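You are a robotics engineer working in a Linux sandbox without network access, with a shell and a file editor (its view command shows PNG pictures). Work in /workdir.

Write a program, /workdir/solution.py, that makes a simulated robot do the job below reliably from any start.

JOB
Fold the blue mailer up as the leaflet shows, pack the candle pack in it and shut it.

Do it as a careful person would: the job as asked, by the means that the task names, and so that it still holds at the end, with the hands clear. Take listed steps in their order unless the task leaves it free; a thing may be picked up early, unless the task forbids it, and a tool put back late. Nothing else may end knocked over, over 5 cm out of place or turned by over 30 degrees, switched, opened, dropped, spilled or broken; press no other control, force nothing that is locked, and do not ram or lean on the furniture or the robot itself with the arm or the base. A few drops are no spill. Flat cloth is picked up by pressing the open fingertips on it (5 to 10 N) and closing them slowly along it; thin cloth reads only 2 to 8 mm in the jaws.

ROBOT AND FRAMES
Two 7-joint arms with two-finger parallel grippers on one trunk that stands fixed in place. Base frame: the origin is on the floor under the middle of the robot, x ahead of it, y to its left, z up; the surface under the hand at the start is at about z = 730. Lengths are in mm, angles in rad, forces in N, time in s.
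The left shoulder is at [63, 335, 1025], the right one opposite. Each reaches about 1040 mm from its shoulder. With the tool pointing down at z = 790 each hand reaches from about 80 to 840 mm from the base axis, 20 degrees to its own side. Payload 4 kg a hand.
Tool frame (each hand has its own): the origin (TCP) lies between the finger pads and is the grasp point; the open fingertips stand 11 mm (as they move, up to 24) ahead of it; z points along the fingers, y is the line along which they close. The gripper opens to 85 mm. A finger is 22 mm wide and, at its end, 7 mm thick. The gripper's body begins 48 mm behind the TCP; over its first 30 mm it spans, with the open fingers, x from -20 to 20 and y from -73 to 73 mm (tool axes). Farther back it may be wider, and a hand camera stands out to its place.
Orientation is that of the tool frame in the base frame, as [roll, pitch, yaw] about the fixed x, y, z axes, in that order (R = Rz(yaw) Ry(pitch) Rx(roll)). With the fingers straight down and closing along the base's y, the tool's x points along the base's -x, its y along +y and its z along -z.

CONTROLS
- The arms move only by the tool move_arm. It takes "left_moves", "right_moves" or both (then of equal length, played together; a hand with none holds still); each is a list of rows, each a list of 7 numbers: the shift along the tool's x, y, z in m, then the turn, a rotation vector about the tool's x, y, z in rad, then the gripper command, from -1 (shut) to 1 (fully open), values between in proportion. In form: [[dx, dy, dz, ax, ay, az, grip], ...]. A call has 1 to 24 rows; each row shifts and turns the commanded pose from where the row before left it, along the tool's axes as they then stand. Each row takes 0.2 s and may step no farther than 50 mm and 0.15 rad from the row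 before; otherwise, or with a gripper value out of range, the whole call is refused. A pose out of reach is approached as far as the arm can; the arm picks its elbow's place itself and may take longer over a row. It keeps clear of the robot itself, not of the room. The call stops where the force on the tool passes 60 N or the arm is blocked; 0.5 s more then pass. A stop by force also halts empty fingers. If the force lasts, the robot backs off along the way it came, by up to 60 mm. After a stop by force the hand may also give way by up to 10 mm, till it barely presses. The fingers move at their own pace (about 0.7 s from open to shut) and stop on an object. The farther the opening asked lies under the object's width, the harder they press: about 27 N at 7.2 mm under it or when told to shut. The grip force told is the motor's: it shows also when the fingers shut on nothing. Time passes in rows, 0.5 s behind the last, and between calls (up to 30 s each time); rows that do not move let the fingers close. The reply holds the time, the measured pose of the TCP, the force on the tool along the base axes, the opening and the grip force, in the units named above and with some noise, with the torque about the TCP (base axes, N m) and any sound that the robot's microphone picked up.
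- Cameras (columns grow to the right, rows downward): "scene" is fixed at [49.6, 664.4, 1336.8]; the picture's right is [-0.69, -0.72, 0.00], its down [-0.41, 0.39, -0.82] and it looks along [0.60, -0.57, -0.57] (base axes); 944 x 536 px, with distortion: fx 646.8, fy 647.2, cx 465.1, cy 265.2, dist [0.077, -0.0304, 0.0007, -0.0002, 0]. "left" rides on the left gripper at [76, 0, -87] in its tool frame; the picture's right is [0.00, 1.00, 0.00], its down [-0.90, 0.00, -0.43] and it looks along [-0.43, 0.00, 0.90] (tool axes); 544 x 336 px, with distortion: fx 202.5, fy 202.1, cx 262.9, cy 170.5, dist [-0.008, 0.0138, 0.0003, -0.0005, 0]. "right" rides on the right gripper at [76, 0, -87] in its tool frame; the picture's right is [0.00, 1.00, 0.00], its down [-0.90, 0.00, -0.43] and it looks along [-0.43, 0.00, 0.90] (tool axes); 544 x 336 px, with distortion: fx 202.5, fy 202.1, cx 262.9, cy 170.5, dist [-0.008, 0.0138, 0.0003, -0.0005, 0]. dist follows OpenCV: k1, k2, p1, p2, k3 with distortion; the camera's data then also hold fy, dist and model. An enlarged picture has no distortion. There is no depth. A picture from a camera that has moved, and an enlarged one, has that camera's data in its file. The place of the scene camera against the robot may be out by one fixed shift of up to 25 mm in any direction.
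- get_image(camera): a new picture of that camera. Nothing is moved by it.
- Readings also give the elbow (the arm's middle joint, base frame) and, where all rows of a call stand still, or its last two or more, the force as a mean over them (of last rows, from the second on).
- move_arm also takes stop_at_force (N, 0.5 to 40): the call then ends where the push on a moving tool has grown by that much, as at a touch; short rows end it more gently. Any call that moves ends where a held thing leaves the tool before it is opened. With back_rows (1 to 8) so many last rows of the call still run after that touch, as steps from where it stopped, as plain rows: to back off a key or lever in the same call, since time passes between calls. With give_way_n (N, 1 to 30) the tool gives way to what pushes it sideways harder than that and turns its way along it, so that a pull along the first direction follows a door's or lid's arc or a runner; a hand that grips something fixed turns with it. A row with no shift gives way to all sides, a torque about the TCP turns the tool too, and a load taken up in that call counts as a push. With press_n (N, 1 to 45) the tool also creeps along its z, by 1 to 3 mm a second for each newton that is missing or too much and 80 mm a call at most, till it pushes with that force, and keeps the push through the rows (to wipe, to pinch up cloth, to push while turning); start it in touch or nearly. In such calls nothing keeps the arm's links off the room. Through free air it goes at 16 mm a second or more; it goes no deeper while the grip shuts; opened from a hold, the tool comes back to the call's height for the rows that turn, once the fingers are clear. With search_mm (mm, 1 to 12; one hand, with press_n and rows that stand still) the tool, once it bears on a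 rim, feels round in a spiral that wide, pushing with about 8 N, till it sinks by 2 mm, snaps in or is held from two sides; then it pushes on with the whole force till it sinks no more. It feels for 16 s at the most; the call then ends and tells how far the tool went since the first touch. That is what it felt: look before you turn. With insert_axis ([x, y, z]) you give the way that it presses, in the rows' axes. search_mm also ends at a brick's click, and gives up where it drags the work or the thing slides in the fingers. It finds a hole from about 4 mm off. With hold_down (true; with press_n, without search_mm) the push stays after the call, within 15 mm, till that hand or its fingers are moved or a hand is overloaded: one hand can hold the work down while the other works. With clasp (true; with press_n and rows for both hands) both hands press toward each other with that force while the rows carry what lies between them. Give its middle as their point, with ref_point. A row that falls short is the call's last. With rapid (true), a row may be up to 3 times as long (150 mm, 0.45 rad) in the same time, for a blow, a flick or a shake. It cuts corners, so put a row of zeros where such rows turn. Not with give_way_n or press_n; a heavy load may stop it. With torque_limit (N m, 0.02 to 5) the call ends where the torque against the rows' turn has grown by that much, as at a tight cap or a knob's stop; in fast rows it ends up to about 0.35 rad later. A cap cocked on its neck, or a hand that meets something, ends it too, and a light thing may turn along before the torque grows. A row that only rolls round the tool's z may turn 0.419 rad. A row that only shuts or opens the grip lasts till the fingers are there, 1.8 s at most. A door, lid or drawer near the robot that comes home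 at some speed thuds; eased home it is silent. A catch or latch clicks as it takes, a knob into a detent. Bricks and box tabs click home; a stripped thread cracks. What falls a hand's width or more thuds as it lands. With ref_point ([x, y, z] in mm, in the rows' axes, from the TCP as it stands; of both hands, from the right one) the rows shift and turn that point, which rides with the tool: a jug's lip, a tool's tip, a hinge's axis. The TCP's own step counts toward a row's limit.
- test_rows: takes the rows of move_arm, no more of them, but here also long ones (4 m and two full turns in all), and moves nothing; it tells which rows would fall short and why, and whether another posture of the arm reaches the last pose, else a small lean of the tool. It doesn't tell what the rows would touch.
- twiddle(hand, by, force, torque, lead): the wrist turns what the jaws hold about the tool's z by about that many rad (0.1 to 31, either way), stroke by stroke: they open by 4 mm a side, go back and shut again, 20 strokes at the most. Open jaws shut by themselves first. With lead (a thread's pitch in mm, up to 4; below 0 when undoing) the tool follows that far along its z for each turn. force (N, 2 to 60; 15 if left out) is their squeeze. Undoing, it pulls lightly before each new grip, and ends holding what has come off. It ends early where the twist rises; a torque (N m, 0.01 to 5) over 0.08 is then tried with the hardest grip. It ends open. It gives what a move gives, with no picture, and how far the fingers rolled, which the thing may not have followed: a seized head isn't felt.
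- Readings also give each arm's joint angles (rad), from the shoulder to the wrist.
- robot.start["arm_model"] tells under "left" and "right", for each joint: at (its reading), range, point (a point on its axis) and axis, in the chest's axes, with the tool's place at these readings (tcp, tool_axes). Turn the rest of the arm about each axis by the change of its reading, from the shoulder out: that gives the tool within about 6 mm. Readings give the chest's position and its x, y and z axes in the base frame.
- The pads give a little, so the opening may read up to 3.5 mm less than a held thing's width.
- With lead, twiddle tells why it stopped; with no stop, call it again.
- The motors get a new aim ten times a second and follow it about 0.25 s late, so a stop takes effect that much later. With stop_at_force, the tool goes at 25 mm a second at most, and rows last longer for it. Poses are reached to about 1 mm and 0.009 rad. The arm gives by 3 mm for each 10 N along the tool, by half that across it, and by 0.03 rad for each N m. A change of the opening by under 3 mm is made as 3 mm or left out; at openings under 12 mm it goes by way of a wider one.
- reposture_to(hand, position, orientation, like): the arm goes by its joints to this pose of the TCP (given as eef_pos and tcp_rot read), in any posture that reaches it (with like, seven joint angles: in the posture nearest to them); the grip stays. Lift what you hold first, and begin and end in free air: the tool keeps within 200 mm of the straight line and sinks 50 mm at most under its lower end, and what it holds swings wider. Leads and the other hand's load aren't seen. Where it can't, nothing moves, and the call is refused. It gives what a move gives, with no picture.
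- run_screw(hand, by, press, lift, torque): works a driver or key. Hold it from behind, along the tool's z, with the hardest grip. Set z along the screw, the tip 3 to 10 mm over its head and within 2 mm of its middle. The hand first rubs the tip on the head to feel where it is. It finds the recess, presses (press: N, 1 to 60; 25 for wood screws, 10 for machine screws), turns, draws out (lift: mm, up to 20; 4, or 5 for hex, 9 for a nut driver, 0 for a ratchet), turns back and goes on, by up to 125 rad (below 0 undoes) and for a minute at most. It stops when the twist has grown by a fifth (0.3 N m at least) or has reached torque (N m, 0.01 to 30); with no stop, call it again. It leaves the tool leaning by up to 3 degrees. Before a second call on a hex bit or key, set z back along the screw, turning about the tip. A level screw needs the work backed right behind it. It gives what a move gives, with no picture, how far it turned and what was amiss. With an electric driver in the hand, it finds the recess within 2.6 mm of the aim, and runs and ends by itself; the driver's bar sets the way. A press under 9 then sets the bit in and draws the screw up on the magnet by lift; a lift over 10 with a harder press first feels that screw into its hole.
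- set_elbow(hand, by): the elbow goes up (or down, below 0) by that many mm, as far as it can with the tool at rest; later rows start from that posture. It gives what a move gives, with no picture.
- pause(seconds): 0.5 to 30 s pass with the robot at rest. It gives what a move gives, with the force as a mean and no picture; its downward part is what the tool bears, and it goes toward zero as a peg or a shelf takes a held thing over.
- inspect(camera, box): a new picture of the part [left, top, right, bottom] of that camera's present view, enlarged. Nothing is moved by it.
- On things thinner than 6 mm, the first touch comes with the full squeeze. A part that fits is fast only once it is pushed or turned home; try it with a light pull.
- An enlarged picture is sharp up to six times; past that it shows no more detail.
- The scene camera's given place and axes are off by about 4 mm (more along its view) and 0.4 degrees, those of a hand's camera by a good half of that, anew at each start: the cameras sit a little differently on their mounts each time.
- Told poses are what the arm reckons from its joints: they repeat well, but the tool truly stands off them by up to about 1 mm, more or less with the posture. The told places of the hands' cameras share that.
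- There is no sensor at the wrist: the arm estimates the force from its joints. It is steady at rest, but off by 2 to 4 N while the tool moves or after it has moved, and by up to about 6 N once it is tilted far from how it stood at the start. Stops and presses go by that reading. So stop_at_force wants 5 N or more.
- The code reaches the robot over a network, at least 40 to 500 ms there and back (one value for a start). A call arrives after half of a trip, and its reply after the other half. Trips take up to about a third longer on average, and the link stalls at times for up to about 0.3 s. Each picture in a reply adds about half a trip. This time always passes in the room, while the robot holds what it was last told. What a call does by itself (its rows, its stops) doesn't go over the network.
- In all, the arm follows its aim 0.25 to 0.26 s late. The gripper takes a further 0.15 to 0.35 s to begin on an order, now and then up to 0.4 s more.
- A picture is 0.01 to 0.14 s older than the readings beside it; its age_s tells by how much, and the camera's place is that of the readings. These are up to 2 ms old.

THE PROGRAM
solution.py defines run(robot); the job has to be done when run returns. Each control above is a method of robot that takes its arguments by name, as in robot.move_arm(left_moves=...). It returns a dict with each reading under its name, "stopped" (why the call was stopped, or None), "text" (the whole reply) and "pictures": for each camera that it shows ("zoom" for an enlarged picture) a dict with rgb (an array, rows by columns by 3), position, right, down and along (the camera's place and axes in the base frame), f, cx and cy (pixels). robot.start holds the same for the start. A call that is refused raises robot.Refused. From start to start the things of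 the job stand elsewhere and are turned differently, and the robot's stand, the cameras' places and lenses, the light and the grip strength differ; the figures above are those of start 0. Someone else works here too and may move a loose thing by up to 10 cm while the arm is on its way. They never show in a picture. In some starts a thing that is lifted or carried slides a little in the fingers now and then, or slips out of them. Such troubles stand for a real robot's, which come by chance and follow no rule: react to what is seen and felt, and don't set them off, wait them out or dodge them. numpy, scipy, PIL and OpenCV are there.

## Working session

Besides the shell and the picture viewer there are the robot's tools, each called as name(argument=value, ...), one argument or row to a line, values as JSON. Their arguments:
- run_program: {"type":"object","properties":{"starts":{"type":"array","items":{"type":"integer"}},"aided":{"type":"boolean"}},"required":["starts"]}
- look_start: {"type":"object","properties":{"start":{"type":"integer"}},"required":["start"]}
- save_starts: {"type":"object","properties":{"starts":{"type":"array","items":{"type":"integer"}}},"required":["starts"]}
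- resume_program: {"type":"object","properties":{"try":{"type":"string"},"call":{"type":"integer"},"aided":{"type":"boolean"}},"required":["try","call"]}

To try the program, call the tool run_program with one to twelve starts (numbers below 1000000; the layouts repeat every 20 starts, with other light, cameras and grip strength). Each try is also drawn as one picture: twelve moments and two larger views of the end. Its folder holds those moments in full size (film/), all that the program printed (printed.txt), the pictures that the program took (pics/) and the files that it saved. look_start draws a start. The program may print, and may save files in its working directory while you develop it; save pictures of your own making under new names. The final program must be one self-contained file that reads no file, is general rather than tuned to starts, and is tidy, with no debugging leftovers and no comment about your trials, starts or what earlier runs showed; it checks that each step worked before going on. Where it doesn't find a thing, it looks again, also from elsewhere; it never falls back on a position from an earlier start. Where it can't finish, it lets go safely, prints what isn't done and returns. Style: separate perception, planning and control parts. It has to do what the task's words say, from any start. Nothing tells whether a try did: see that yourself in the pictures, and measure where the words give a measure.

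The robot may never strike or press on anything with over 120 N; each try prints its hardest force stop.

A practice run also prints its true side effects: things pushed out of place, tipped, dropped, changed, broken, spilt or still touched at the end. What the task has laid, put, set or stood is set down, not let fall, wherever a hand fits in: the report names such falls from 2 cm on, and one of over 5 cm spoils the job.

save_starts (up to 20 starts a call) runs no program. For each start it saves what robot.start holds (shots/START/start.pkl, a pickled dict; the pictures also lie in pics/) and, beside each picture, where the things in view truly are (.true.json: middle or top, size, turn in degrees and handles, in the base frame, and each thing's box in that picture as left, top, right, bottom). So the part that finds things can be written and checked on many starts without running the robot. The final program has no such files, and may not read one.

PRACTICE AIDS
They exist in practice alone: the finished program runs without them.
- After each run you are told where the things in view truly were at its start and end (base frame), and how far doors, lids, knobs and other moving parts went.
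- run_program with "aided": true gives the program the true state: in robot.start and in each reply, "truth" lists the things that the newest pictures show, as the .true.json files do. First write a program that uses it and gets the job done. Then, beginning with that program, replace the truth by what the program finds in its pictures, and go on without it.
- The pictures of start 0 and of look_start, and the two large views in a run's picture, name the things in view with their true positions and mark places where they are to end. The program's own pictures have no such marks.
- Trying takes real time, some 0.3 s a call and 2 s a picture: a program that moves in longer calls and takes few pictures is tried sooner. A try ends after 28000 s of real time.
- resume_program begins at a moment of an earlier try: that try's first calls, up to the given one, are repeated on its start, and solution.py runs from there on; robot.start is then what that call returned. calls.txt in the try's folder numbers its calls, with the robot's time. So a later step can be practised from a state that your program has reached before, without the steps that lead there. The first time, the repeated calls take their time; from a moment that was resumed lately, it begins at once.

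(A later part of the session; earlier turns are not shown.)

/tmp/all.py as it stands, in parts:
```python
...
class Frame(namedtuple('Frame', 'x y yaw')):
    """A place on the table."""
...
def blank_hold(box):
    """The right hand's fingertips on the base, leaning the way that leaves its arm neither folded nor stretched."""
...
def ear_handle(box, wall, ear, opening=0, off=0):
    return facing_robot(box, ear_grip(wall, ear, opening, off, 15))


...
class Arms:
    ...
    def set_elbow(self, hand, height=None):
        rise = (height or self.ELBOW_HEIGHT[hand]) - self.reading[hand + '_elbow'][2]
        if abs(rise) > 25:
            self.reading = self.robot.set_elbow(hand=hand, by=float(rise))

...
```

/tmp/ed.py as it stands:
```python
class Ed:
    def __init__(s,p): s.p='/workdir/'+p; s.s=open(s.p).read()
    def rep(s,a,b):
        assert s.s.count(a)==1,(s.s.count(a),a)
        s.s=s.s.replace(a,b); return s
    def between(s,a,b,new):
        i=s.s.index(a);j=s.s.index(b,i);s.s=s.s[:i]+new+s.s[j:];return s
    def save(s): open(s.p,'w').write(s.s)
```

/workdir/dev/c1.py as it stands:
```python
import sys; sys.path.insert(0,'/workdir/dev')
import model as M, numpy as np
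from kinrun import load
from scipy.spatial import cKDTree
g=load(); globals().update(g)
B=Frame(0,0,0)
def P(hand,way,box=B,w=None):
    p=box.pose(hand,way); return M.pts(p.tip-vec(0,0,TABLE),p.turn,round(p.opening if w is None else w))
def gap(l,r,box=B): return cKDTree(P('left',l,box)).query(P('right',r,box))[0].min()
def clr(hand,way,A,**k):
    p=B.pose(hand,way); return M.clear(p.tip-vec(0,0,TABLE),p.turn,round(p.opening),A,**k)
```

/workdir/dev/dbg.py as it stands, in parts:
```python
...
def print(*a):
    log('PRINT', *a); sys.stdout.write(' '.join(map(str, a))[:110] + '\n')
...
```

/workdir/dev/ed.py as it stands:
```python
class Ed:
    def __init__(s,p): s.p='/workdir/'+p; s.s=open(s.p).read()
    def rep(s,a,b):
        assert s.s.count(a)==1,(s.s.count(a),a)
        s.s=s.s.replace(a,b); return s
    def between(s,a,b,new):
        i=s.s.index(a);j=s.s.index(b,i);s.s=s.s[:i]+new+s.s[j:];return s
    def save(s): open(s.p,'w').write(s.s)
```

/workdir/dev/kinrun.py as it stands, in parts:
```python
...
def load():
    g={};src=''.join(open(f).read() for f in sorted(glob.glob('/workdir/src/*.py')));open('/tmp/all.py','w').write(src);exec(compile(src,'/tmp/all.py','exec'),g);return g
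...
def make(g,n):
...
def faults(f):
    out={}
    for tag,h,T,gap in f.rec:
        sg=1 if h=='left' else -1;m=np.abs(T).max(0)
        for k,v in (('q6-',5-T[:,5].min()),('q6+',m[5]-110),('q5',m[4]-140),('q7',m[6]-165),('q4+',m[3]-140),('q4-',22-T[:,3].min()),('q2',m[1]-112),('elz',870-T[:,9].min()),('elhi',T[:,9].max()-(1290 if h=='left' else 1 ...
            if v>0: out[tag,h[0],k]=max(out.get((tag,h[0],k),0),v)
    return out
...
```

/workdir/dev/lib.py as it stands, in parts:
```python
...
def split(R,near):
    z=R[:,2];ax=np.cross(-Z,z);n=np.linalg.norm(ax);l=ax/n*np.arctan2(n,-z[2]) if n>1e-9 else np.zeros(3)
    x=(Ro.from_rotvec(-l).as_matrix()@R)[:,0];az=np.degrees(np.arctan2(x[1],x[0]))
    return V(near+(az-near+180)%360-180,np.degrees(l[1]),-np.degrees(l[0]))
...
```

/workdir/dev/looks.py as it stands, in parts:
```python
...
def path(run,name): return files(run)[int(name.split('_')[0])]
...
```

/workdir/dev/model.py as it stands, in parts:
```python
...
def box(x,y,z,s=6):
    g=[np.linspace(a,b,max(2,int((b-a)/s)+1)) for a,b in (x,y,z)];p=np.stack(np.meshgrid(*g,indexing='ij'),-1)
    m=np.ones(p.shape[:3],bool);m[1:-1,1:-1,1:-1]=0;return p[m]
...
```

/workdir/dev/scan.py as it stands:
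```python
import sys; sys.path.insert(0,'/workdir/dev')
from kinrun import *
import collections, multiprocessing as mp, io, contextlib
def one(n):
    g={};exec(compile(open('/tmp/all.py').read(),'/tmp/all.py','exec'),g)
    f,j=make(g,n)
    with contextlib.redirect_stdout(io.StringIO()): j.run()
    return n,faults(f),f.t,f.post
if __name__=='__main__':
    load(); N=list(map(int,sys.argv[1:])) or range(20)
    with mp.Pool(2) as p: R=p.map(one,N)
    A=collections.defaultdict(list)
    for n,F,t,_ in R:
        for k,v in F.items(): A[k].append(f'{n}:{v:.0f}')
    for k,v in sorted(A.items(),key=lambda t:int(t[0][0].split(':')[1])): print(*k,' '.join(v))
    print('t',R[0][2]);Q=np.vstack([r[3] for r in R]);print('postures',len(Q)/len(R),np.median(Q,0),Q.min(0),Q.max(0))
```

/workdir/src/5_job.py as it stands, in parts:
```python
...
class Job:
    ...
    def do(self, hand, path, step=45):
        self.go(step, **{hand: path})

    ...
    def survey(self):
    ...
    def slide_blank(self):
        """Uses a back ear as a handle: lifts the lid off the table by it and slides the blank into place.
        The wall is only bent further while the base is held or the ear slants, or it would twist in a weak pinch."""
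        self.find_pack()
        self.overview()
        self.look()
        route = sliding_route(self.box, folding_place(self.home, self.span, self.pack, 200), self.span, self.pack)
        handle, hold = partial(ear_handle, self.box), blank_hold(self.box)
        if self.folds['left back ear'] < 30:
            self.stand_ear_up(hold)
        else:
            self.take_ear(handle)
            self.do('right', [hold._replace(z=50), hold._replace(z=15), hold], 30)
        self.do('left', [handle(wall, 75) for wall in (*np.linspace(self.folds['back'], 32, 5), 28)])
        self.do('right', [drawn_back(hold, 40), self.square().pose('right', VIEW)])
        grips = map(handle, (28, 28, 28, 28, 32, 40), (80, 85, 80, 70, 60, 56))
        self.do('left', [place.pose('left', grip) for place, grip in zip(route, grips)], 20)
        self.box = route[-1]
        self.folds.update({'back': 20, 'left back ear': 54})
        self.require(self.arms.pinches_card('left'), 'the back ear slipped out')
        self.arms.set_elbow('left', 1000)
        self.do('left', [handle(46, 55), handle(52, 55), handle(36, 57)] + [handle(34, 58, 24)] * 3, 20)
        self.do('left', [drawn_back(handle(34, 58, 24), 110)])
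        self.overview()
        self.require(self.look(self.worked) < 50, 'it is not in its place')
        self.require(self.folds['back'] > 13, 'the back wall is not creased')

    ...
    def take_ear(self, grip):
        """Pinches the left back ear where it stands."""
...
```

run_program(
  starts=[1001,11019,216,3003],
  aided=true,
)

```text
start 1001: the program ran to its end; ended at 528 s after 302 calls; force stops 0; side effects: none; picture: runs/048_start1001/film.png
truly, at the start (base frame, mm): blue mailer middle [354.0, 77.0, 731.0], turned -82.0 degrees; candle pack middle [544.0, -182.0, 748.0], turned 122.0 degrees; blue mailer inside top [358.0, 77.0, 733.0], turned -82.0 degrees; cooker leg middle [500.0, -315.0, 798.0], turned -90.0 degrees; cooker leg middle [455.0, -315.0, 798.0], turned -90.0 degrees; cooker leg middle [545.0, -315.0, 798.0], turned -90.0 degrees; cooker leg middle [410.0, -315.0, 798.0], turned -90.0 degrees; blue mailer left outer wall middle [338.0, 199.0, 731.0], turned to -0.0 degrees (shut 90.0, open 0.0); blue mailer back wall middle [438.0, 88.0, 731.0], turned to -0.0 degrees (shut 90.0, open 0.0); blue mailer right inner wall middle [379.0, -106.0, 731.0], turned to 0.0 degrees (shut 90.0, open 0.0); blue mailer left back ear middle [420.0, 204.0, 731.0], turned to 0.0 degrees (shut 90.0, open 0.0); blue mailer front wall middle [271.0, 66.0, 731.0], turned to 0.0 degrees (shut 90.0, open 0.0); blue mailer left wall top middle [334.0, 230.0, 731.0], turned to 0.0 degrees (shut 90.0, open 0.0); blue mailer left front ear middle [257.0, 182.0, 731.0], turned to -0.0 degrees (shut 90.0, open 0.0); blue mailer right wall top middle [375.0, -76.0, 731.0], turned to 0.0 degrees (shut 90.0, open 0.0); blue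 mailer left inner wall middle [329.0, 260.0, 731.0], turned to 0.0 degrees (shut 90.0, open 0.0)
truly, at the end (base frame, mm): cooker leg middle [500.0, -315.0, 798.0], turned -90.0 degrees; cooker leg middle [545.0, -315.0, 798.0], turned -90.0 degrees; cooker leg middle [455.0, -315.0, 798.0], turned -90.0 degrees; cooker leg middle [410.0, -315.0, 798.0], turned -90.0 degrees; blue mailer right wall top middle [536.0, -81.0, 787.0], turned to 85.3 degrees (shut 90.0, open 0.0); blue mailer left wall top middle [542.0, 104.0, 787.0], turned to 87.6 degrees (shut 90.0, open 0.0); blue mailer right outer wall middle [536.0, -84.0, 759.0], turned to 89.5 degrees (shut 90.0, open 0.0); blue mailer left outer wall middle [542.0, 108.0, 759.0], turned to 89.5 degrees (shut 90.0, open 0.0); blue mailer right lid wing middle [536.0, -73.0, 764.0], turned to 88.8 degrees (shut 90.0, open 0.0); blue mailer right inner wall middle [536.0, -77.0, 760.0], turned to 94.0 degrees (shut 90.0, open 0.0); blue mailer left lid wing middle [541.0, 96.0, 764.0], turned to 88.8 degrees (shut 90.0, open 0.0); blue mailer left inner wall middle [542.0, 100.0, 760.0], turned to 91.7 degrees (shut 90.0, open 0.0); link bar middle [462.0, 413.0, 748.0], turned -90.0 degrees; blue mailer lid middle [539.0, 12.0, 784.0], turned to 91.1 degrees (shut 90.0, open 0.0); blue mailer front wall middle [482.0, 13.0, 759.0], turned to 89.1 degrees (shut 90.0, open 0.0); blue mailer tuck flap middle [485.0, 13.0, 758.0], turned to 88.5 degrees (shut 90.0, open 0.0)
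truly, parts that move: blue mailer left outer wall turns from 90 (shut) to 0 (open) degrees: -0 at the start, -0 to 90 on the way, 89.5 at the end; blue mailer back wall turns from 90 (shut) to 0 (open) degrees: -0 at the start, -0 to 147.5 on the way, 91.4 at the end; blue mailer right inner wall turns from 90 (shut) to 0 (open) degrees: 0 at the start, 0 to 109.5 on the way, 94 at the end; blue mailer left back ear turns from 90 (shut) to 0 (open) degrees: 0 at the start, -30.5 to 160.2 on the way, 89.5 at the end; blue mailer front wall turns from 90 (shut) to 0 (open) degrees: 0 at the start, 0 to 150.9 on the way, 89.1 at the end; blue mailer left wall top turns from 90 (shut) to 0 (open) degrees: 0 at the start, 0 to 98.7 on the way, 87.6 at the end; blue mailer left front ear turns from 90 (shut) to 0 (open) degrees: -0 at the start, -45 to 168.4 on the way, 89.5 at the end; blue mailer right wall top turns from 90 (shut) to 0 (open) degrees: 0 at the start, 0 to 99.1 on the way, 85.3 at the end
The mailer is folded, packed and shut.

start 11019: the program ran to its end; ended at 596 s after 338 calls; force stops 0; side effects: none; picture: runs/048_start11019/film.png
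truly, at the start (base frame, mm): blue mailer middle [505.0, 204.0, 731.0], turned 8.0 degrees; candle pack middle [581.0, -12.0, 748.0], turned 10.0 degrees; blue mailer inside top [505.0, 208.0, 733.0], turned 8.0 degrees; blue mailer right lid wing middle [585.0, 385.0, 731.0], turned to 0.0 degrees (shut 90.0, open 0.0); blue mailer lid middle [482.0, 369.0, 731.0], turned to -0.0 degrees (shut 90.0, open 0.0); blue mailer right back ear middle [610.0, 302.0, 731.0], turned to 0.0 degrees (shut 90.0, open 0.0); link bar middle [562.0, 513.0, 748.0], turned -90.0 degrees; blue mailer tuck flap middle [471.0, 447.0, 731.0], turned to -0.0 degrees (shut 90.0, open 0.0); blue mailer back wall middle [493.0, 287.0, 731.0], turned to -0.0 degrees (shut 90.0, open 0.0); link bar middle [562.0, 553.0, 748.0], turned -90.0 degrees; blue mailer right outer wall middle [628.0, 221.0, 731.0], turned to -0.0 degrees (shut 90.0, open 0.0); slat clip middle [592.0, 603.0, 781.0], turned -90.0 degrees; slat clip middle [532.0, 603.0, 781.0], turned -90.0 degrees; blue mailer right wall top middle [658.0, 226.0, 731.0], turned to 0.0 degrees (shut 90.0, open 0.0); blue mailer left lid wing middle [378.0, 355.0, 731.0], turned to 0.0 degrees (shut 90.0, open 0.0); blue mailer right inner wall middle [688.0, 230.0, 731.0], turned to 0.0 degrees (shut 90.0, open 0.0)
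truly, at the end (base frame, mm): cooker leg middle [555.0, -215.0, 798.0], turned -90.0 degrees; cooker leg middle [510.0, -215.0, 798.0], turned -90.0 degrees; cooker leg middle [600.0, -215.0, 798.0], turned -90.0 degrees; cooker leg middle [645.0, -215.0, 798.0], turned -90.0 degrees; blue mailer left wall top middle [575.0, 178.0, 786.0], turned to 93.7 degrees (shut 90.0, open 0.0); blue mailer right wall top middle [569.0, -7.0, 786.0], turned to 92.9 degrees (shut 90.0, open 0.0); blue mailer left outer wall middle [575.0, 181.0, 759.0], turned to 89.5 degrees (shut 90.0, open 0.0); blue mailer right outer wall middle [569.0, -11.0, 759.0], turned to 89.5 degrees (shut 90.0, open 0.0); blue mailer left lid wing middle [575.0, 170.0, 764.0], turned to 88.8 degrees (shut 90.0, open 0.0); blue mailer right lid wing middle [569.0, 1.0, 764.0], turned to 88.8 degrees (shut 90.0, open 0.0); blue mailer left inner wall middle [575.0, 174.0, 759.0], turned to 85.6 degrees (shut 90.0, open 0.0); blue mailer right inner wall middle [569.0, -3.0, 759.0], turned to 86.3 degrees (shut 90.0, open 0.0); wick knob middle [427.0, -255.0, 739.0], turned 90.0 degrees; blue mailer lid middle [572.0, 85.0, 784.0], turned to 91.3 degrees (shut 90.0, open 0.0); link bar middle [562.0, 513.0, 748.0], turned -90.0 degrees; blue mailer front wall middle [515.0, 87.0, 759.0], turned to 89.3 degrees (shut 90.0, open 0.0)
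truly, parts that move: blue mailer right lid wing turns from 90 (shut) to 0 (open) degrees: 0 at the start, 0 to 97.3 on the way, 88.8 at the end; blue mailer lid turns from 90 (shut) to 0 (open) degrees: -0 at the start, -4.7 to 91.3 on the way, 91.3 at the end; blue mailer right back ear turns from 90 (shut) to 0 (open) degrees: 0 at the start, -27.5 to 162.6 on the way, 89.5 at the end; blue mailer tuck flap turns from 90 (shut) to 0 (open) degrees: -0 at the start, -0 to 114.8 on the way, 88.2 at the end; blue mailer back wall turns from 90 (shut) to 0 (open) degrees: -0 at the start, -0 to 147.4 on the way, 91.1 at the end; blue mailer right outer wall turns from 90 (shut) to 0 (open) degrees: -0 at the start, -0 to 90 on the way, 89.5 at the end; blue mailer right wall top turns from 90 (shut) to 0 (open) degrees: 0 at the start, 0 to 98.8 on the way, 92.9 at the end; blue mailer left lid wing turns from 90 (shut) to 0 (open) degrees: 0 at the start, -7.8 to 95 on the way, 88.8 at the end
Could not slide the blank into reach: the back wall is not creased
The mailer is folded, packed and shut.

start 216: the program ran to its end; ended at 551 s after 298 calls; force stops 0; side effects: none; picture: runs/048_start216/film.png
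truly, at the start (base frame, mm): blue mailer middle [391.0, 165.0, 731.0], turned -96.0 degrees; candle pack middle [570.0, -129.0, 748.0], turned 64.0 degrees; blue mailer inside top [395.0, 164.0, 733.0], turned -96.0 degrees; link bar middle [512.0, 463.0, 748.0], turned -90.0 degrees; blue mailer left back ear middle [486.0, 272.0, 731.0], turned to 0.0 degrees (shut 90.0, open 0.0); blue mailer left lid wing middle [569.0, 250.0, 731.0], turned to 0.0 degrees (shut 90.0, open 0.0); link bar middle [512.0, 503.0, 748.0], turned -90.0 degrees; blue mailer left inner wall middle [412.0, 348.0, 731.0], turned to 0.0 degrees (shut 90.0, open 0.0); blue mailer left wall top middle [408.0, 318.0, 731.0], turned to 0.0 degrees (shut 90.0, open 0.0); slat clip middle [542.0, 553.0, 781.0], turned -90.0 degrees; blue mailer left outer wall middle [405.0, 287.0, 731.0], turned to -0.0 degrees (shut 90.0, open 0.0); slat clip middle [482.0, 553.0, 781.0], turned -90.0 degrees; slat clip middle [422.0, 553.0, 781.0], turned -90.0 degrees; louvre handle middle [604.0, 593.0, 776.0], turned 90.0 degrees; blue mailer lid middle [557.0, 146.0, 731.0], turned to -0.0 degrees (shut 90.0, open 0.0); blue mailer back wall middle [475.0, 155.0, 731.0], turned to -0.0 degrees (shut 90.0, open 0.0)
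truly, at the end (base frame, mm): cooker leg middle [550.0, -265.0, 798.0], turned -90.0 degrees; cooker leg middle [505.0, -265.0, 798.0], turned -90.0 degrees; cooker leg middle [595.0, -265.0, 798.0], turned -90.0 degrees; cooker leg middle [460.0, -265.0, 798.0], turned -90.0 degrees; blue mailer right wall top middle [569.0, -18.0, 787.0], turned to 88.7 degrees (shut 90.0, open 0.0); blue mailer left wall top middle [573.0, 167.0, 787.0], turned to 87.5 degrees (shut 90.0, open 0.0); blue mailer right outer wall middle [569.0, -22.0, 759.0], turned to 89.5 degrees (shut 90.0, open 0.0); blue mailer left outer wall middle [573.0, 170.0, 759.0], turned to 89.5 degrees (shut 90.0, open 0.0); blue mailer right lid wing middle [569.0, -11.0, 764.0], turned to 88.8 degrees (shut 90.0, open 0.0); blue mailer right inner wall middle [569.0, -15.0, 760.0], turned to 90.6 degrees (shut 90.0, open 0.0); blue mailer left lid wing middle [573.0, 159.0, 764.0], turned to 88.8 degrees (shut 90.0, open 0.0); blue mailer left inner wall middle [573.0, 163.0, 760.0], turned to 91.7 degrees (shut 90.0, open 0.0); link bar middle [512.0, 463.0, 748.0], turned -90.0 degrees; blue mailer lid middle [571.0, 74.0, 784.0], turned to 91.2 degrees (shut 90.0, open 0.0); link bar middle [512.0, 503.0, 748.0], turned -90.0 degrees; blue mailer front wall middle [514.0, 75.0, 759.0], turned to 89.2 degrees (shut 90.0, open 0.0)
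truly, parts that move: blue mailer left back ear turns from 90 (shut) to 0 (open) degrees: 0 at the start, -30.6 to 159.9 on the way, 89.5 at the end; blue mailer left lid wing turns from 90 (shut) to 0 (open) degrees: 0 at the start, -8 to 96.2 on the way, 88.8 at the end; blue mailer left inner wall turns from 90 (shut) to 0 (open) degrees: 0 at the start, 0 to 108.6 on the way, 91.7 at the end; blue mailer left wall top turns from 90 (shut) to 0 (open) degrees: 0 at the start, 0 to 98.7 on the way, 87.5 at the end; blue mailer left outer wall turns from 90 (shut) to 0 (open) degrees: -0 at the start, -0 to 90 on the way, 89.5 at the end; blue mailer lid turns from 90 (shut) to 0 (open) degrees: -0 at the start, -4.7 to 91.2 on the way, 91.2 at the end; blue mailer back wall turns from 90 (shut) to 0 (open) degrees: -0 at the start, -0 to 147.6 on the way, 91.2 at the end; blue mailer left front ear turns from 90 (shut) to 0 (open) degrees: -0 at the start, -31.2 to 168.5 on the way, 89.5 at the end
The mailer is folded, packed and shut.

start 3003: the program ran to its end; ended at 537 s after 296 calls; force stops 0; side effects: none; picture: runs/048_start3003/film.png
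truly, at the start (base frame, mm): blue mailer middle [426.0, 18.0, 731.0], turned 6.0 degrees; candle pack middle [496.0, -152.0, 748.0], turned 175.0 degrees; blue mailer inside top [426.0, 22.0, 733.0], turned 6.0 degrees; cooker leg middle [460.0, -315.0, 798.0], turned -90.0 degrees; cooker leg middle [505.0, -315.0, 798.0], turned -90.0 degrees; cooker leg middle [550.0, -315.0, 798.0], turned -90.0 degrees; cooker leg middle [595.0, -315.0, 798.0], turned -90.0 degrees; blue mailer right lid wing middle [514.0, 195.0, 731.0], turned to 0.0 degrees (shut 90.0, open 0.0); blue mailer lid middle [410.0, 184.0, 731.0], turned to -0.0 degrees (shut 90.0, open 0.0); blue mailer right back ear middle [535.0, 112.0, 731.0], turned to 0.0 degrees (shut 90.0, open 0.0); blue mailer tuck flap middle [402.0, 262.0, 731.0], turned to -0.0 degrees (shut 90.0, open 0.0); blue mailer back wall middle [418.0, 102.0, 731.0], turned to -0.0 degrees (shut 90.0, open 0.0); wick knob middle [377.0, -355.0, 739.0], turned 90.0 degrees; link bar middle [512.0, 413.0, 748.0], turned -90.0 degrees; blue mailer right outer wall middle [549.0, 30.0, 731.0], turned to -0.0 degrees (shut 90.0, open 0.0); blue mailer right wall top middle [580.0, 33.0, 731.0], turned to 0.0 degrees (shut 90.0, open 0.0)
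truly, at the end (base frame, mm): cooker leg middle [505.0, -315.0, 798.0], turned -90.0 degrees; cooker leg middle [550.0, -315.0, 798.0], turned -90.0 degrees; cooker leg middle [460.0, -315.0, 798.0], turned -90.0 degrees; cooker leg middle [595.0, -315.0, 798.0], turned -90.0 degrees; blue mailer right wall top middle [547.0, -80.0, 787.0], turned to 88.7 degrees (shut 90.0, open 0.0); blue mailer left wall top middle [551.0, 105.0, 787.0], turned to 90.1 degrees (shut 90.0, open 0.0); blue mailer right outer wall middle [547.0, -83.0, 759.0], turned to 89.5 degrees (shut 90.0, open 0.0); blue mailer left outer wall middle [551.0, 109.0, 759.0], turned to 89.5 degrees (shut 90.0, open 0.0); blue mailer right lid wing middle [547.0, -72.0, 764.0], turned to 88.8 degrees (shut 90.0, open 0.0); blue mailer left lid wing middle [551.0, 98.0, 764.0], turned to 88.8 degrees (shut 90.0, open 0.0); blue mailer right inner wall middle [547.0, -76.0, 760.0], turned to 90.5 degrees (shut 90.0, open 0.0); blue mailer left inner wall middle [551.0, 102.0, 759.0], turned to 89.2 degrees (shut 90.0, open 0.0); link bar middle [512.0, 413.0, 748.0], turned -90.0 degrees; blue mailer lid middle [549.0, 13.0, 784.0], turned to 91.0 degrees (shut 90.0, open 0.0); wick knob middle [377.0, -355.0, 739.0], turned 90.0 degrees; blue mailer front wall middle [492.0, 14.0, 759.0], turned to 89.1 degrees (shut 90.0, open 0.0)
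truly, parts that move: blue mailer right lid wing turns from 90 (shut) to 0 (open) degrees: 0 at the start, -0.1 to 95.6 on the way, 88.8 at the end; blue mailer lid turns from 90 (shut) to 0 (open) degrees: -0 at the start, -3.7 to 91.1 on the way, 91 at the end; blue mailer right back ear turns from 90 (shut) to 0 (open) degrees: 0 at the start, -13.4 to 160.6 on the way, 89.5 at the end; blue mailer tuck flap turns from 90 (shut) to 0 (open) degrees: -0 at the start, -0 to 117.5 on the way, 88.5 at the end; blue mailer back wall turns from 90 (shut) to 0 (open) degrees: -0 at the start, -0 to 147.9 on the way, 91.4 at the end; blue mailer right outer wall turns from 90 (shut) to 0 (open) degrees: -0 at the start, -0.1 to 90.2 on the way, 89.5 at the end; blue mailer right wall top turns from 90 (shut) to 0 (open) degrees: 0 at the start, 0 to 98.8 on the way, 88.7 at the end; blue mailer left lid wing turns from 90 (shut) to 0 (open) degrees: 0 at the start, -7.7 to 95.8 on the way, 88.8 at the end
The mailer is folded, packed and shut.
```

```bash
cd /workdir; for r in 1001 11019 216 3003; do echo == $r; grep -E "slide_blank|PRINT|raise_back" runs/048_start$r/log.txt | grep -vE "repo|set_|^\[[0-9]+\] slide_blank:10(56|75)" | cut -c1-210 | head -32; done
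```

```text
== 1001
   look slide_blank:1057 [354.5  77.5 -82.2] moved [-1.5  1.9  0.2] q0.95 0.3s err[-0.6  0.6  0.1] 
[37] slide_blank:1065  t=60 L(98,69,29) F(3,4,-5) w3.3 q[-30,90,-100,137,100,88,-109,1033] -> bm=(0,0,1|0,0) bw=23 lbe=76
[38] slide_blank:1066  t=63 R(205,-58,190) F(0,-1,1) q[-48,63,-109,129,54,57,6,1221] -> bm=(-1,-4,2|-1,1) bw=22 fw=1 lbe=75
[39] slide_blank:1068  t=66 L(121,167,30) F(-1,-2,1) w3.3 q[-55,107,-102,124,101,71,-50,911] -> bm=(-32,83,2|-12,0) bw=33 lbe=58
[41] slide_blank:1073  t=69 L(102,66,30) F(-1,-0,-0) w24.1 q[-54,93,-92,120,93,59,-53,1008] -> bm=(-4,-17,1|-3,0) bw=19 lbe=50 lid=1
[42] slide_blank:1074  t=71 L(159,39,119) F(-1,1,-0) w24.1 q[-63,85,-104,120,75,65,-45,1065] -> bm=(-3,-21,2|-1,0) bw=18 lbe=47
   look slide_blank:1076 [419.8 119.8 -91.2] moved [ -4.1 -20.2  -1.2] q0.82 3.0s back=18 lbe=47 err[-0.7  0.5  0.1] 
[56] raise_back:1106  t=93 L(105,56,31) F(-0,1,3) w3.3 q[-47,59,-60,122,62,21,-23,1244] -> bw=53 lbe=54 lid=0
[58] raise_back:1108  t=99 L(112,43,23) F(-1,0,1) w3.3 q[-73,105,-85,122,81,45,89,920] -> bm=(0,-4,2|-2,0) bw=135 lbe=-16
[59] raise_back:1109  t=101 L(111,41,24) F(-1,1,4) w5.9 q[-72,103,-85,129,96,43,91,933] -> bm=(0,-5,2|-1,1) bw=143 lbe=-24
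[60] raise_back:1112 paus t=131 -> bm=(0,-8,7|-2,3) bw=148 lbe=-30 lfe=3 low=3
[61] raise_back:1113  t=135 L(113,51,25) F(-1,-2,-1) w3.3 q[-68,99,-83,114,65,46,51,968] -> bm=(6,5,13|3,5) bw=93 lbe=6 lfe=1 liw=1 low=2 lwt=2
[62] raise_back:1114  t=136 L(113,51,25) F(-1,-1,-1) w30.0 q[-67,99,-83,113,64,46,52,966] -> bm=(5,5,2|3,0) bw=88 low=1 lwt=1
[63] raise_back:1115  t=138 L(211,-32,190) F(2,-1,1) q[-73,69,-103,111,43,74,52,1180] -> rbe=-14
   look raise_back:1116 [425.1 115.5 -87.4] moved [4.3 5.4 3.7] q0.91 3.3s back=88 lbe=5 rbe=-14 err[-0.9  0.2  0.1] 
PRINT The mailer is folded, packed and shut.
== 11019
   look slide_blank:1057 [505.7 204.    8. ] moved [-0.8  1.5 -0.3] q0.96 0.2s err[ 0.5 -0.1 -0.1] 
[36] slide_blank:1065  t=60 L(98,69,30) F(-2,1,-2) w3.3 q[-17,74,-85,131,88,94,-26,1147] -> bm=(0,0,1|1,0) bw=24 lbe=74
[37] slide_blank:1066  t=62 R(-60,-203,190) F(1,-1,1) q[-21,69,-98,98,63,64,12,1178] -> bm=(-2,-2,2|-0,0) bw=23 fw=1 lbe=75
[38] slide_blank:1068  t=66 L(-18,95,31) F(-2,1,1) w3.3 q[-66,103,-100,115,86,68,155,935] -> bm=(-86,27,3|-113,1) bw=24 lbe=62
[40] slide_blank:1073  t=70 L(104,65,30) F(0,-1,-1) w24.0 q[-63,93,-92,112,78,61,153,1009] -> bm=(-13,-28,2|-9,1) bw=10 lbe=53
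[41] slide_blank:1074  t=71 L(160,38,120) F(-0,0,-1) w24.0 q[-71,86,-103,109,64,70,161,1060] -> bm=(-12,-30,2|-8,0) lbe=45 lid=-1
   look slide_blank:1076 [ 411.3  217.3 -103. ] moved [-12.1 -29.8  -8. ] q0.90 3.0s back=10 lbe=46 err[-0.1  0.3 -0.1] 
PRINT Could not slide the blank into reach: the back wall is not creased
   look slide_blank:1057 [ 411.2  217.3 -103. ] moved [0. 0. 0.] q0.91 0.2s err[-0.   0.2 -0.1] 
[70] slide_blank:1064  t=114 R(29,25,8) F(7,-0,21) q[12,83,-75,110,129,61,-40,1081] -> lbe=46
[71] slide_blank:1065  t=116 L(99,68,30) F(3,3,-2) w3.3 q[-45,53,-55,115,52,30,-22,1282] -> bm=(-1,-2,1|1,0) bw=26 lbe=75
[72] slide_blank:1066  t=118 R(212,18,190) F(0,1,3) q[-19,69,-104,113,69,63,-8,1184] -> bm=(0,-3,2|0,1) bw=25
[73] slide_blank:1068  t=120 L(104,80,32) F(1,0,1) w3.3 q[-63,71,-66,115,52,27,-2,1170] -> bm=(4,17,2|4,1) bw=33 lbe=58
[75] slide_blank:1073  t=125 L(103,67,30) F(2,1,-0) w24.0 q[-63,90,-89,112,77,57,-26,1030] -> bm=(-3,-20,4|-3,2) bw=14 lbe=51
[76] slide_blank:1074  t=126 L(160,40,120) F(-0,-0,-1) w24.0 q[-71,84,-100,109,63,68,-17,1077] -> bm=(-1,-22,2|-2,0) lbe=45
   look slide_blank:1076 [418.4 206.4 -97.1] moved [ -1.9 -21.8  -2.1] q0.93 2.1s back=14 lbe=45 err[-0.   0.3 -0.2] 
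[88] raise_back:1106  t=147 L(105,55,31) F(2,2,-0) w3.3 q[-51,54,-49,113,17,27,35,1274] -> bm=(0,-1,2|0,1) bw=54 lbe=54
[90] raise_back:1108  t=153 L(113,42,23) F(1,2,2) w3.3 q[-77,102,-87,107,58,56,119,941] -> bm=(0,-3,2|-1,1) bw=135 lbe=-16
[91] raise_back:1109  t=154 L(111,40,23) F(1,3,4) w5.9 q[-79,103,-88,115,69,52,126,940] -> bm=(0,-5,3|-1,1) bw=143 lbe=-24
[92] raise_back:1112 paus t=185 -> bm=(0,-7,8|-2,4) bw=147 lbe=-31 lfe=3 low=4 rbe=-28
[93] raise_back:1113  t=188 L(113,51,25) F(1,-0,-2) w3.3 q[-70,92,-78,99,42,56,80,1013] -> bm=(4,3,11|2,4) bw=92 lbe=7 lfe=2 lid=0 liw=1 low=2 lwt=2
[94] raise_back:1114  t=190 L(114,51,25) F(1,-0,-2) w29.9 q[-70,92,-78,99,42,56,80,1014] -> bm=(3,3,1|3,0) bw=88 lbe=5 lfe=1 low=1 lwt=1
[95] raise_back:1115  t=192 L(211,-31,190) F(0,0,-0) q[-76,65,-92,97,35,82,79,1211] -> rbe=-13
   look raise_back:1116 [421.2 202.2 -94.5] moved [3.7 3.4 2.6] q0.89 3.2s back=87 lbe=6 rbe=-13 err[ 0.5  0.2 -0.1] 
PRINT The mailer is folded, packed and shut.
== 216
   look slide_blank:1057 [390.8 164.8 -96.4] moved [-0.2 -0.3 -0.1] q0.94 0.3s err[-0.2 -0.4  0.1] 
[37] slide_blank:1065  t=64 L(99,69,30) F(-0,3,0) w3.2 q[-47,91,-99,123,93,80,-65,1026] -> bm=(-1,0,1|0,0) bw=24 lbe=75
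[38] slide_blank:1066  t=67 R(211,-5,190) F(2,-0,-1) q[-30,64,-104,120,63,58,-4,1214] -> bm=(-1,-2,2|-1,0)
[39] slide_blank:1068  t=69 L(121,140,31) F(-0,-2,3) w3.2 q[-59,104,-102,115,94,68,-36,927] -> bm=(-13,80,2|3,0) bw=35 fw=1 lbe=58
[41] slide_blank:1073  t=73 L(104,67,30) F(-1,-2,1) w24.0 q[-57,92,-91,111,84,58,-37,1017] -> bm=(-2,-13,1|-1,0) bw=18 lbe=50
[42] slide_blank:1074  t=74 L(161,40,120) F(-1,-0,1) w24.0 q[-66,85,-102,110,70,66,-30,1068] -> bm=(-1,-14,1|0,0) bw=17 lbe=47
   look slide_blank:1076 [465.5 166.5 -90.3] moved [ -1.9 -14.5  -0.3] q0.79 2.9s back=17 lbe=47 err[-0.1 -0.4  0.1] 
[54] raise_back:1106  t=95 L(105,56,31) F(-1,-1,2) w3.2 q[-42,52,-44,112,11,21,29,1287] -> bw=54 lbe=54 lid=0
[56] raise_back:1108  t=102 L(112,44,23) F(-2,-2,2) w3.2 q[-73,105,-89,111,72,51,100,918] -> bm=(1,-2,2|-1,0) bw=135 lbe=-16
[57] raise_back:1109  t=104 L(110,41,25) F(-2,2,6) w6.0 q[-74,105,-89,119,84,48,106,924] -> bm=(1,-3,3|-1,1) bw=143 lbe=-25
[58] raise_back:1112 paus t=135 -> bm=(1,-5,7|-1,3) bw=148 lbe=-31 lfe=3 low=3
[59] raise_back:1113  t=138 L(113,51,25) F(-2,-2,1) w3.2 q[-67,98,-85,102,56,52,62,972] -> bm=(5,7,10|4,4) bw=92 lbe=6 lfe=2 low=2 lwt=2
[60] raise_back:1114  t=140 L(113,51,26) F(-2,-1,1) w30.0 q[-67,98,-85,102,56,52,62,972] -> bm=(5,7,1|5,0) bw=88 lbe=5 lfe=1 low=1 lwt=1
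[61] raise_back:1115  t=141 L(209,-31,190) F(-1,-1,2) q[-72,70,-99,100,43,80,60,1176] -> rbe=-13
   look raise_back:1116 [472.4 161.4 -85.3] moved [5.1 6.8 5. ] q0.89 3.1s back=88 lbe=5 rbe=-13 err[-0.3 -0.6 -0. ] 
PRINT The mailer is folded, packed and shut.
== 3003
   look slide_blank:1057 [427.   17.9   5.6] moved [ 0.8  0.6 -0.1] q0.97 0.3s err[ 0.7 -0.2 -0. ] 
[36] slide_blank:1065  t=63 L(97,69,30) F(-4,2,-2) w2.9 q[16,74,-82,118,81,95,-41,1145] -> bm=(1,1,1|-1,0) bw=28 lbe=75
[37] slide_blank:1066  t=65 R(-49,-206,189) F(1,-2,1) q[-53,69,-106,118,52,65,24,1182] -> bm=(0,0,2|-1,0) bw=27
[38] slide_blank:1068  t=70 L(-148,209,30) F(2,0,0) w3.2 q[-57,88,-85,114,87,46,140,1046] -> bm=(75,111,2|-96,0) bw=38 fw=1 lbe=56
[40] slide_blank:1073  t=73 L(103,66,29) F(1,0,-1) w24.1 q[-53,90,-89,110,84,55,139,1034] -> bm=(2,-8,1|1,0) bw=20 lbe=48
[41] slide_blank:1074  t=74 L(160,40,120) F(0,0,-1) w24.1 q[-62,83,-100,110,70,63,147,1082] -> bm=(3,-9,1|2,0) lbe=46
   look slide_blank:1076 [481.5 134.6 -88.4] moved [ 2.7 -8.5  1.6] q0.83 3.2s back=20 lbe=46 err[-0.1  0.3 -0. ] 
[54] raise_back:1106  t=97 L(105,55,31) F(2,-0,4) w3.2 q[-43,58,-54,112,41,22,-3,1253] -> bm=(0,0,1|0,0) bw=55 lbe=54
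[56] raise_back:1108  t=103 L(113,43,22) F(0,-0,-1) w3.2 q[-69,105,-89,113,78,47,92,918] -> bm=(-1,0,2|-1,0) bw=135 lbe=-17
[57] raise_back:1109  t=105 L(111,42,25) F(-0,3,5) w4.7 q[-69,104,-88,120,92,44,96,931] -> bm=(0,-1,3|-1,2) bw=145 fw=2 lbe=-26
[58] raise_back:1112 paus t=136 -> bm=(0,-3,6|-1,2) bw=148 fw=1 lbe=-30 lfe=2 low=2
[59] raise_back:1113  t=139 L(113,51,24) F(0,0,-2) w3.2 q[-64,99,-85,104,61,49,55,964] -> bm=(3,2,6|2,3) bw=92 lbe=8 lwt=1
[60] raise_back:1114  t=140 L(114,52,25) F(1,0,-2) w29.9 q[-64,99,-85,104,61,49,55,964] -> bm=(3,4,2|2,0) bw=88 lbe=5 lfe=1 low=1
[61] raise_back:1115  t=142 L(211,-30,190) F(-1,-0,-1) q[-69,70,-101,103,45,76,53,1173] -> rbe=-13
   look raise_back:1116 [485.9 131.8 -85.7] moved [2.8 4.4 2.8] q0.90 3.4s back=88 lbe=5 rbe=-14 err[-0.2  0.2 -0. ] 
PRINT The mailer is folded, packed and shut.
```

```bash
cd /workdir/dev && python3 - <<'E'
from ed import Ed
Ed('src/5_job.py').rep("""        self.do('left', [handle(wall, 75) for wall in (*np.linspace(self.folds['back'], 32, 5), 28)])
""","""        bend, ear = (52, 68) if self.box.gap(route[-1]) < 70 else (32, 75)
        self.do('left', [handle(wall, ear) for wall in (*np.linspace(self.folds['back'], bend, 5), 28)])
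""").save()
E
cd .. && python3 dev/scan.py | grep -E "slide|take_ear|stand_ear|raise"; cat > /tmp/x.py <<'E'
import sys; sys.path.insert(0,'/workdir/dev')
from kinrun import *
import io,contextlib
import c1
g=load()
for n in range(20):
    f,j=make(g,n)
    j.survey(); j.slide_blank(); b=j.box
    j.box=b._replace(x=b.x-28,y=b.y+10,yaw=b.yaw-9); j.folds.update({'back':10,'left back ear':46}); f.rec=[]; box=j.box
    j.slide_blank()
    h=c1.blank_hold(box)._replace(z=8)
    print(n,np.array(box),round(box.gap(b)),{k[0].split(':')[1]+k[1]+k[2]:round(v) for k,v in faults(f).items()},round(min(c1.gap(c1.ear_handle(box,w,68),h,c1.Frame(*box)) for w in (20,35,52))))
E
python3 /tmp/x.py
```

```text
slide_blank:1066 l q4+ 1:0 3:4 4:6 6:4 7:9 14:0 15:5 17:4 18:4 19:3
slide_blank:1066 l q6+ 3:1
slide_blank:1069 l q2 19:0
stand_ear_up:1087 r elzR 5:2
take_ear:1099 l leaf 18:11
take_ear:1101 l leaf 1:0 14:0 18:12
take_ear:1102 l leaf 1:0 14:0 18:12
0 [462. 135. -99.] 45 {'1066lq6-': 37, '1066lelhi': 38, '1066lmiss': 0, '1069lelhi': 8} 103
1 [422. 127. -99.] 45 {'1066lq6-': 47, '1066lq5': 248, '1066lq7': 211, '1066lelhi': 115, '1066lmiss': 278, '1069lq6-': 53, '1069lq5': 258, '1069lq7': 216, '1069lelhi': 114, '1074lq6-': 75, '1074lq5': 258, '1074lq7': 215, '1074lelhi': 102, '1075lq6-': 42, '1075lq5': 273, '1075lq7': 224, '1075lelhi': 143} 44
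2 [462.   1. -99.] 45 {'1066lq6-': 44, '1066lelhi': 49, '1066lmiss': 29, '1069lq6-': 14, '1069lelhi': 19, '1069lmiss': 6, '1074lq6-': 41, '1074lelhi': 35} 30
3 [472. 138. -94.] 45 {'1066lq6-': 42, '1066lelhi': 47, '1066lmiss': 7, '1069lelhi': 1} 55
4 [462. 110. -99.] 45 {'1066lq6-': 40, '1066lelhi': 43, '1066lmiss': 1} 44
5 [ 452.   73. -104.] 45 {'1066lq6-': 37, '1066lelhi': 39, '1069lelhi': 3} 36
6 [ 452.  113. -104.] 45 {'1066lq6-': 33, '1066lelhi': 29, '1069lelhi': 10} 44
7 [462. 188. -99.] 45 {'1066lq6-': 27, '1066lelhi': 19, '1069lelhi': 19} 85
8 [ 442.  176. -104.] 45 {'1066lq6-': 24, '1066lelhi': 13, '1069lelhi': 23} 103
9 [442. 183. -99.] 45 {'1066lq6-': 34, '1066lelhi': 31, '1069lelhi': 15} 77
10 [462.  57. -99.] 45 {'1066lq6-': 43, '1066lelhi': 49, '1066lmiss': 10, '1069lq6-': 3, '1069lelhi': 4, '1074lq6-': 52, '1074lelhi': 23, '1074lmiss': 24, '1075lq6-': 57, '1075lelhi': 86} 36
11 [ 432.  183. -104.] 45 {'1066lq6-': 26, '1066lelhi': 17, '1069lelhi': 18} 77
12 [452. 167. -99.] 45 {'1066lq6-': 35, '1066lelhi': 32, '1069lelhi': 14} 94
13 [462. 153. -99.] 45 {'1066lq6-': 35, '1066lelhi': 33, '1069lelhi': 10} 67
14 [422.  64. -99.] 45 {'1066lq6-': 52, '1066lelhi': 61, '1066lmiss': 3, '1069lq6-': 24, '1069lelhi': 73} 34
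15 [462. 134. -99.] 45 {'1066lq6-': 37, '1066lelhi': 38, '1066lmiss': 0, '1069lelhi': 8} 103
16 [452. 175. -99.] 45 {'1066lq6-': 33, '1066lelhi': 29, '1069lelhi': 12} 77
17 [462. 129. -99.] 45 {'1066lq6-': 38, '1066lelhi': 39, '1066lmiss': 0, '1069lelhi': 6} 103
18 [ 422.  177. -104.] 45 {'1066lq6-': 30, '1066lelhi': 24, '1066lmiss': 1, '1069lelhi': 9} 67
19 [ 412.  214. -104.] 45 {'1066lq6-': 23, '1066lelhi': 10, '1069lelhi': 21} 94
```

```bash
cd /workdir/dev && python3 - <<'E'
from ed import Ed
Ed('src/5_job.py').rep("""        bend, ear = (52, 68) if self.box.gap(route[-1]) < 70 else (32, 75)
        self.do('left', [handle(wall, ear) for wall in (*np.linspace(self.folds['back'], bend, 5), 28)])
""","""        bend = 50 if self.folds['back'] > 5 and self.box.gap(route[-1]) < 70 else 32
        self.do('left', [handle(wall, 75) for wall in (*np.linspace(self.folds['back'], bend, 5), 28)])
""").rep("""            self.take_ear(handle)
""","""            self.take_ear(handle)
            self.arms.set_elbow('left', 1000)
""").save()
E
cd .. && sed -i 's/ear_handle(box,w,68)/ear_handle(box,w,75)/; s/(20,35,52)/(20,35,50)/' /tmp/x.py && python3 /tmp/x.py
```

```text
0 [462. 135. -99.] 45 {} 92
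1 [422. 127. -99.] 45 {} 36
2 [462.   1. -99.] 45 {} 19
3 [472. 138. -94.] 45 {} 46
4 [462. 110. -99.] 45 {} 36
5 [ 452.   73. -104.] 45 {} 26
6 [ 452.  113. -104.] 45 {} 36
7 [462. 188. -99.] 45 {} 75
8 [ 442.  176. -104.] 45 {} 92
9 [442. 183. -99.] 45 {} 66
10 [462.  57. -99.] 45 {} 26
11 [ 432.  183. -104.] 45 {} 66
12 [452. 167. -99.] 45 {} 84
13 [462. 153. -99.] 45 {} 57
14 [422.  64. -99.] 45 {} 22
15 [462. 134. -99.] 45 {} 92
16 [452. 175. -99.] 45 {} 66
17 [462. 129. -99.] 45 {} 92
18 [ 422.  177. -104.] 45 {} 57
19 [ 412.  214. -104.] 45 {} 84
```

```bash
cd /workdir && for d in runs/04[4-8]_*; do echo -n "${d#runs/} "; grep -E "^\[[0-9]+\] (bring_pack|put_pack).*(left the tool|stopped|heard)" $d/log.txt | sed -E 's/.*(stopped[^;]*|heard[^-]*).*/\1/' | cut -c1-60 | tr '\n' '|'; grep -E "pack put_pack" $d/log.txt | head -1 | cut -c1-90| tr '\n' ' '; grep -E "look put_pack" $d/log.txt | head -1 | cut -c22-50; done 2>&1 | cut -c1-220; grep -h "PRINT Could" runs/04[4-8]_*/log.txt | sort | uniq -c
```

```text
044_start204 stopped in row 6 (right hand): the force on the tool changed|   pack put_pack:1222 [491.6  96.6  97.1] clear err[-1.4 -0.4  0.1]  [515.6 101.2 -83. ] moved [-
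044_start205 stopped in row 6 (right hand): the force on the tool changed|   pack put_pack:1222 [465.2  66.3  82.8] clear err[-1.8 -0.7 -0.2]  [486.8  63.9 -96.8] moved [-
044_start206 stopped in row 6 (right hand): the force on the tool changed|   pack put_pack:1222 [473.6 109.5  86. ] clear err[-0.4 -0.5  0. ]  [497.7 108.9 -92.7] moved [-
044_start209 stopped in row 6 (right hand): the force on the tool changed|   pack put_pack:1222 [471.8 181.3  88.4] clear err[-1.2  0.3  0.4]  [493.8 180.7 -91.3] moved [ 
044_start221 stopped in row 6 (right hand): the force on the tool changed|   pack put_pack:1222 [467.  130.1  86.1] clear err[ 0.  -0.9  0.1]  [490.7 127.9 -92.9] moved [0
044_start227 stopped in row 6 (right hand): the force on the tool changed|   pack put_pack:1222 [481.2 174.5  94.6] clear err[-1.8 -0.5 -0.4]  [505.8 175.8 -84.8] moved [1
045_start210 stopped in row 6 (right hand): the force on the tool changed|   pack put_pack:1227 [481.3  45.3  93.4] clear err[-1.7 -0.7  0.4]  [504.1  47.4 -86.3] moved [0
045_start211 stopped in row 6 (right hand): the force on the tool changed|   pack put_pack:1227 [447.1 175.5  83.9] clear err[-0.9 -0.5 -0.1]  [465.8 173.5 -96.7] moved [ 
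045_start213 stopped in row 6 (right hand): the force on the tool changed|   pack put_pack:1227 [471.4 146.3  88. ] clear err[-0.6  0.3 -0. ]  [493.9 143.6 -92.4] moved [ 
045_start215 stopped in row 6 (right hand): the force on the tool changed|   pack put_pack:1227 [462.5 126.1  89.8] clear err[-1.5  0.1 -0.2]  [485.5 126.6 -90.2] moved [0
045_start216 stopped in row 6 (right hand): the force on the tool changed|   pack put_pack:1227 [440.9 176.9  88. ] clear err[-1.1  0.9 -0. ]  [460.5 175.5 -91.6] moved [ 
045_start217 stopped in row 6 (right hand): the force on the tool changed|   pack put_pack:1227 [464.  118.5  90.5] clear err[-1.  -0.5  0.5]  [488.5 119.3 -89.8] moved [ 
045_start222 stopped in row 6 (right hand): the force on the tool changed|   pack put_pack:1227 [478.7   1.2  90. ] clear err[-1.3 -0.8  0. ]  [500.1   1.8 -89.8] moved [-
045_start223 stopped in row 6 (right hand): the force on the tool changed|   pack put_pack:1227 [462.1 150.   84.9] clear err[-0.9 -0.  -0.1]  [482.8 147.3 -95.5] moved [-
045_start228 stopped in row 6 (right hand): the force on the tool changed|   pack put_pack:1227 [452.9 171.9  82.8] clear err[-1.1 -0.1 -0.2]  [474.6 169.  -96.7] moved [0
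045_start232 stopped in row 6 (right hand): the force on the tool changed|   pack put_pack:1227 [471.  157.9  92.7] clear err[-1.  -0.1 -0.3]  [492.6 158.6 -87.5] moved [-
045_start234 stopped in row 6 (right hand): the force on the tool changed|   pack put_pack:1227 [474.5  66.8  91.7] clear err[-0.5 -0.2 -0.3]  [497.5  68.9 -88. ] moved [-
045_start239 stopped in row 6 (right hand): the force on the tool changed|   pack put_pack:1227 [418.6 210.8  83.4] clear err[-1.4 -0.2  0.4]  [439.  208.1 -96.4] moved [0
046_start1001 046_start10018 stopped in row 6 (right hand): the force on the tool changed|   pack put_pack:1227 [453.1 170.3  81.1] clear None  [475.7 165.4 -98.4] moved [0
046_start11019 046_start12000 stopped in row 6 (right hand): the force on the tool changed|   pack put_pack:1227 [471.8 125.5  89.7] clear None  [494.9 124.2 -90.5] moved [0
046_start2002 stopped in row 6 (right hand): the force on the tool changed|   pack put_pack:1227 [464.9  -3.1  86.1] clear None  [485.7  -5.2 -94.1] moved [ 
046_start3003 stopped in row 6 (right hand): the force on the tool changed|   pack put_pack:1227 [478.7 139.1  90.7] clear None  [501.4 141.7 -89.3] moved [-
046_start4004 stopped in row 6 (right hand): the force on the tool changed|   pack put_pack:1227 [479.7  97.7  88.7] clear None  [504.8  99.8 -90.6] moved [-
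046_start5005 stopped in row 6 (right hand): the force on the tool changed|   pack put_pack:1227 [461.1  81.3  87.6] clear None  [484.2  81.9 -92.1] moved [-
046_start6006 stopped in row 6 (right hand): the force on the tool changed|   pack put_pack:1227 [466.5 109.4  85.5] clear None  [489.1 108.5 -93.5] moved [-
046_start7007 stopped in row 6 (right hand): the force on the tool changed|   pack put_pack:1227 [498.2 183.6  90.1] clear None  [520.1 184.4 -89.6] moved [-
046_start8008 stopped in row 6 (right hand): the force on the tool changed|   pack put_pack:1227 [458.9 176.3  83.7] clear None  [481.9 173.6 -96.2] moved [-
046_start9009 stopped in row 6 (right hand): the force on the tool changed|   pack put_pack:1227 [447.  181.9  87.9] clear None  [468.5 180.  -91.7] moved [0
047_start1001 047_start11019 047_start216 stopped in row 6 (right hand): the force on the tool changed|   pack put_pack:1243 [455.8 166.4  92.4] clear err[-1.2  1.4  0.4]  [477.1 167.8 -86.9] moved [-
047_start4004 stopped in row 6 (right hand): the force on the tool changed|   pack put_pack:1243 [479.5  99.6  93.2] clear err[-1.5 -0.4  0.2]  [503.7 101.9 -86.7] moved [-
048_start1001 stopped in row 6 (right hand): the force on the tool changed|   pack put_pack:1244 [471.  141.8  90.9] clear err[-1.   0.8 -0.1]  [492.1 142.7 -89.3] moved [-
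048_start11019 stopped in row 6 (right hand): the force on the tool changed|   pack put_pack:1244 [407.2 202.8  83.3] clear err[-1.8 -0.2  0.3]  [428.3 201.6 -96.9] moved [ 
048_start216 stopped in row 6 (right hand): the force on the tool changed|   pack put_pack:1244 [454.9 165.3  96.3] clear err[-2.1  0.3  0.3]  [477.1 167.9 -83.5] moved [-
048_start3003 stopped in row 6 (right hand): the force on the tool changed|   pack put_pack:1244 [472.8 130.7  93.7] clear err[-1.2 -0.3 -0.3]  [495.  132.5 -86.9] moved [ 
      1 PRINT Could not find the mailer: it found no way there; nothing moved
     16 PRINT Could not fold the wings and shut the lid: the lid is not down
      1 PRINT Could not put the candle pack in: it is no longer under the hand
      4 PRINT Could not raise the back wall: it found no way there; nothing moved
      4 PRINT Could not raise the back wall: out of reach
      2 PRINT Could not raise the front wall: the mailer has moved
     11 PRINT Could not slide the blank into reach: it is not in its place
      1 PRINT Could not slide the blank into reach: the back wall is not creased
      4 PRINT Could not turn in the right ears: the mailer is not in sight
```

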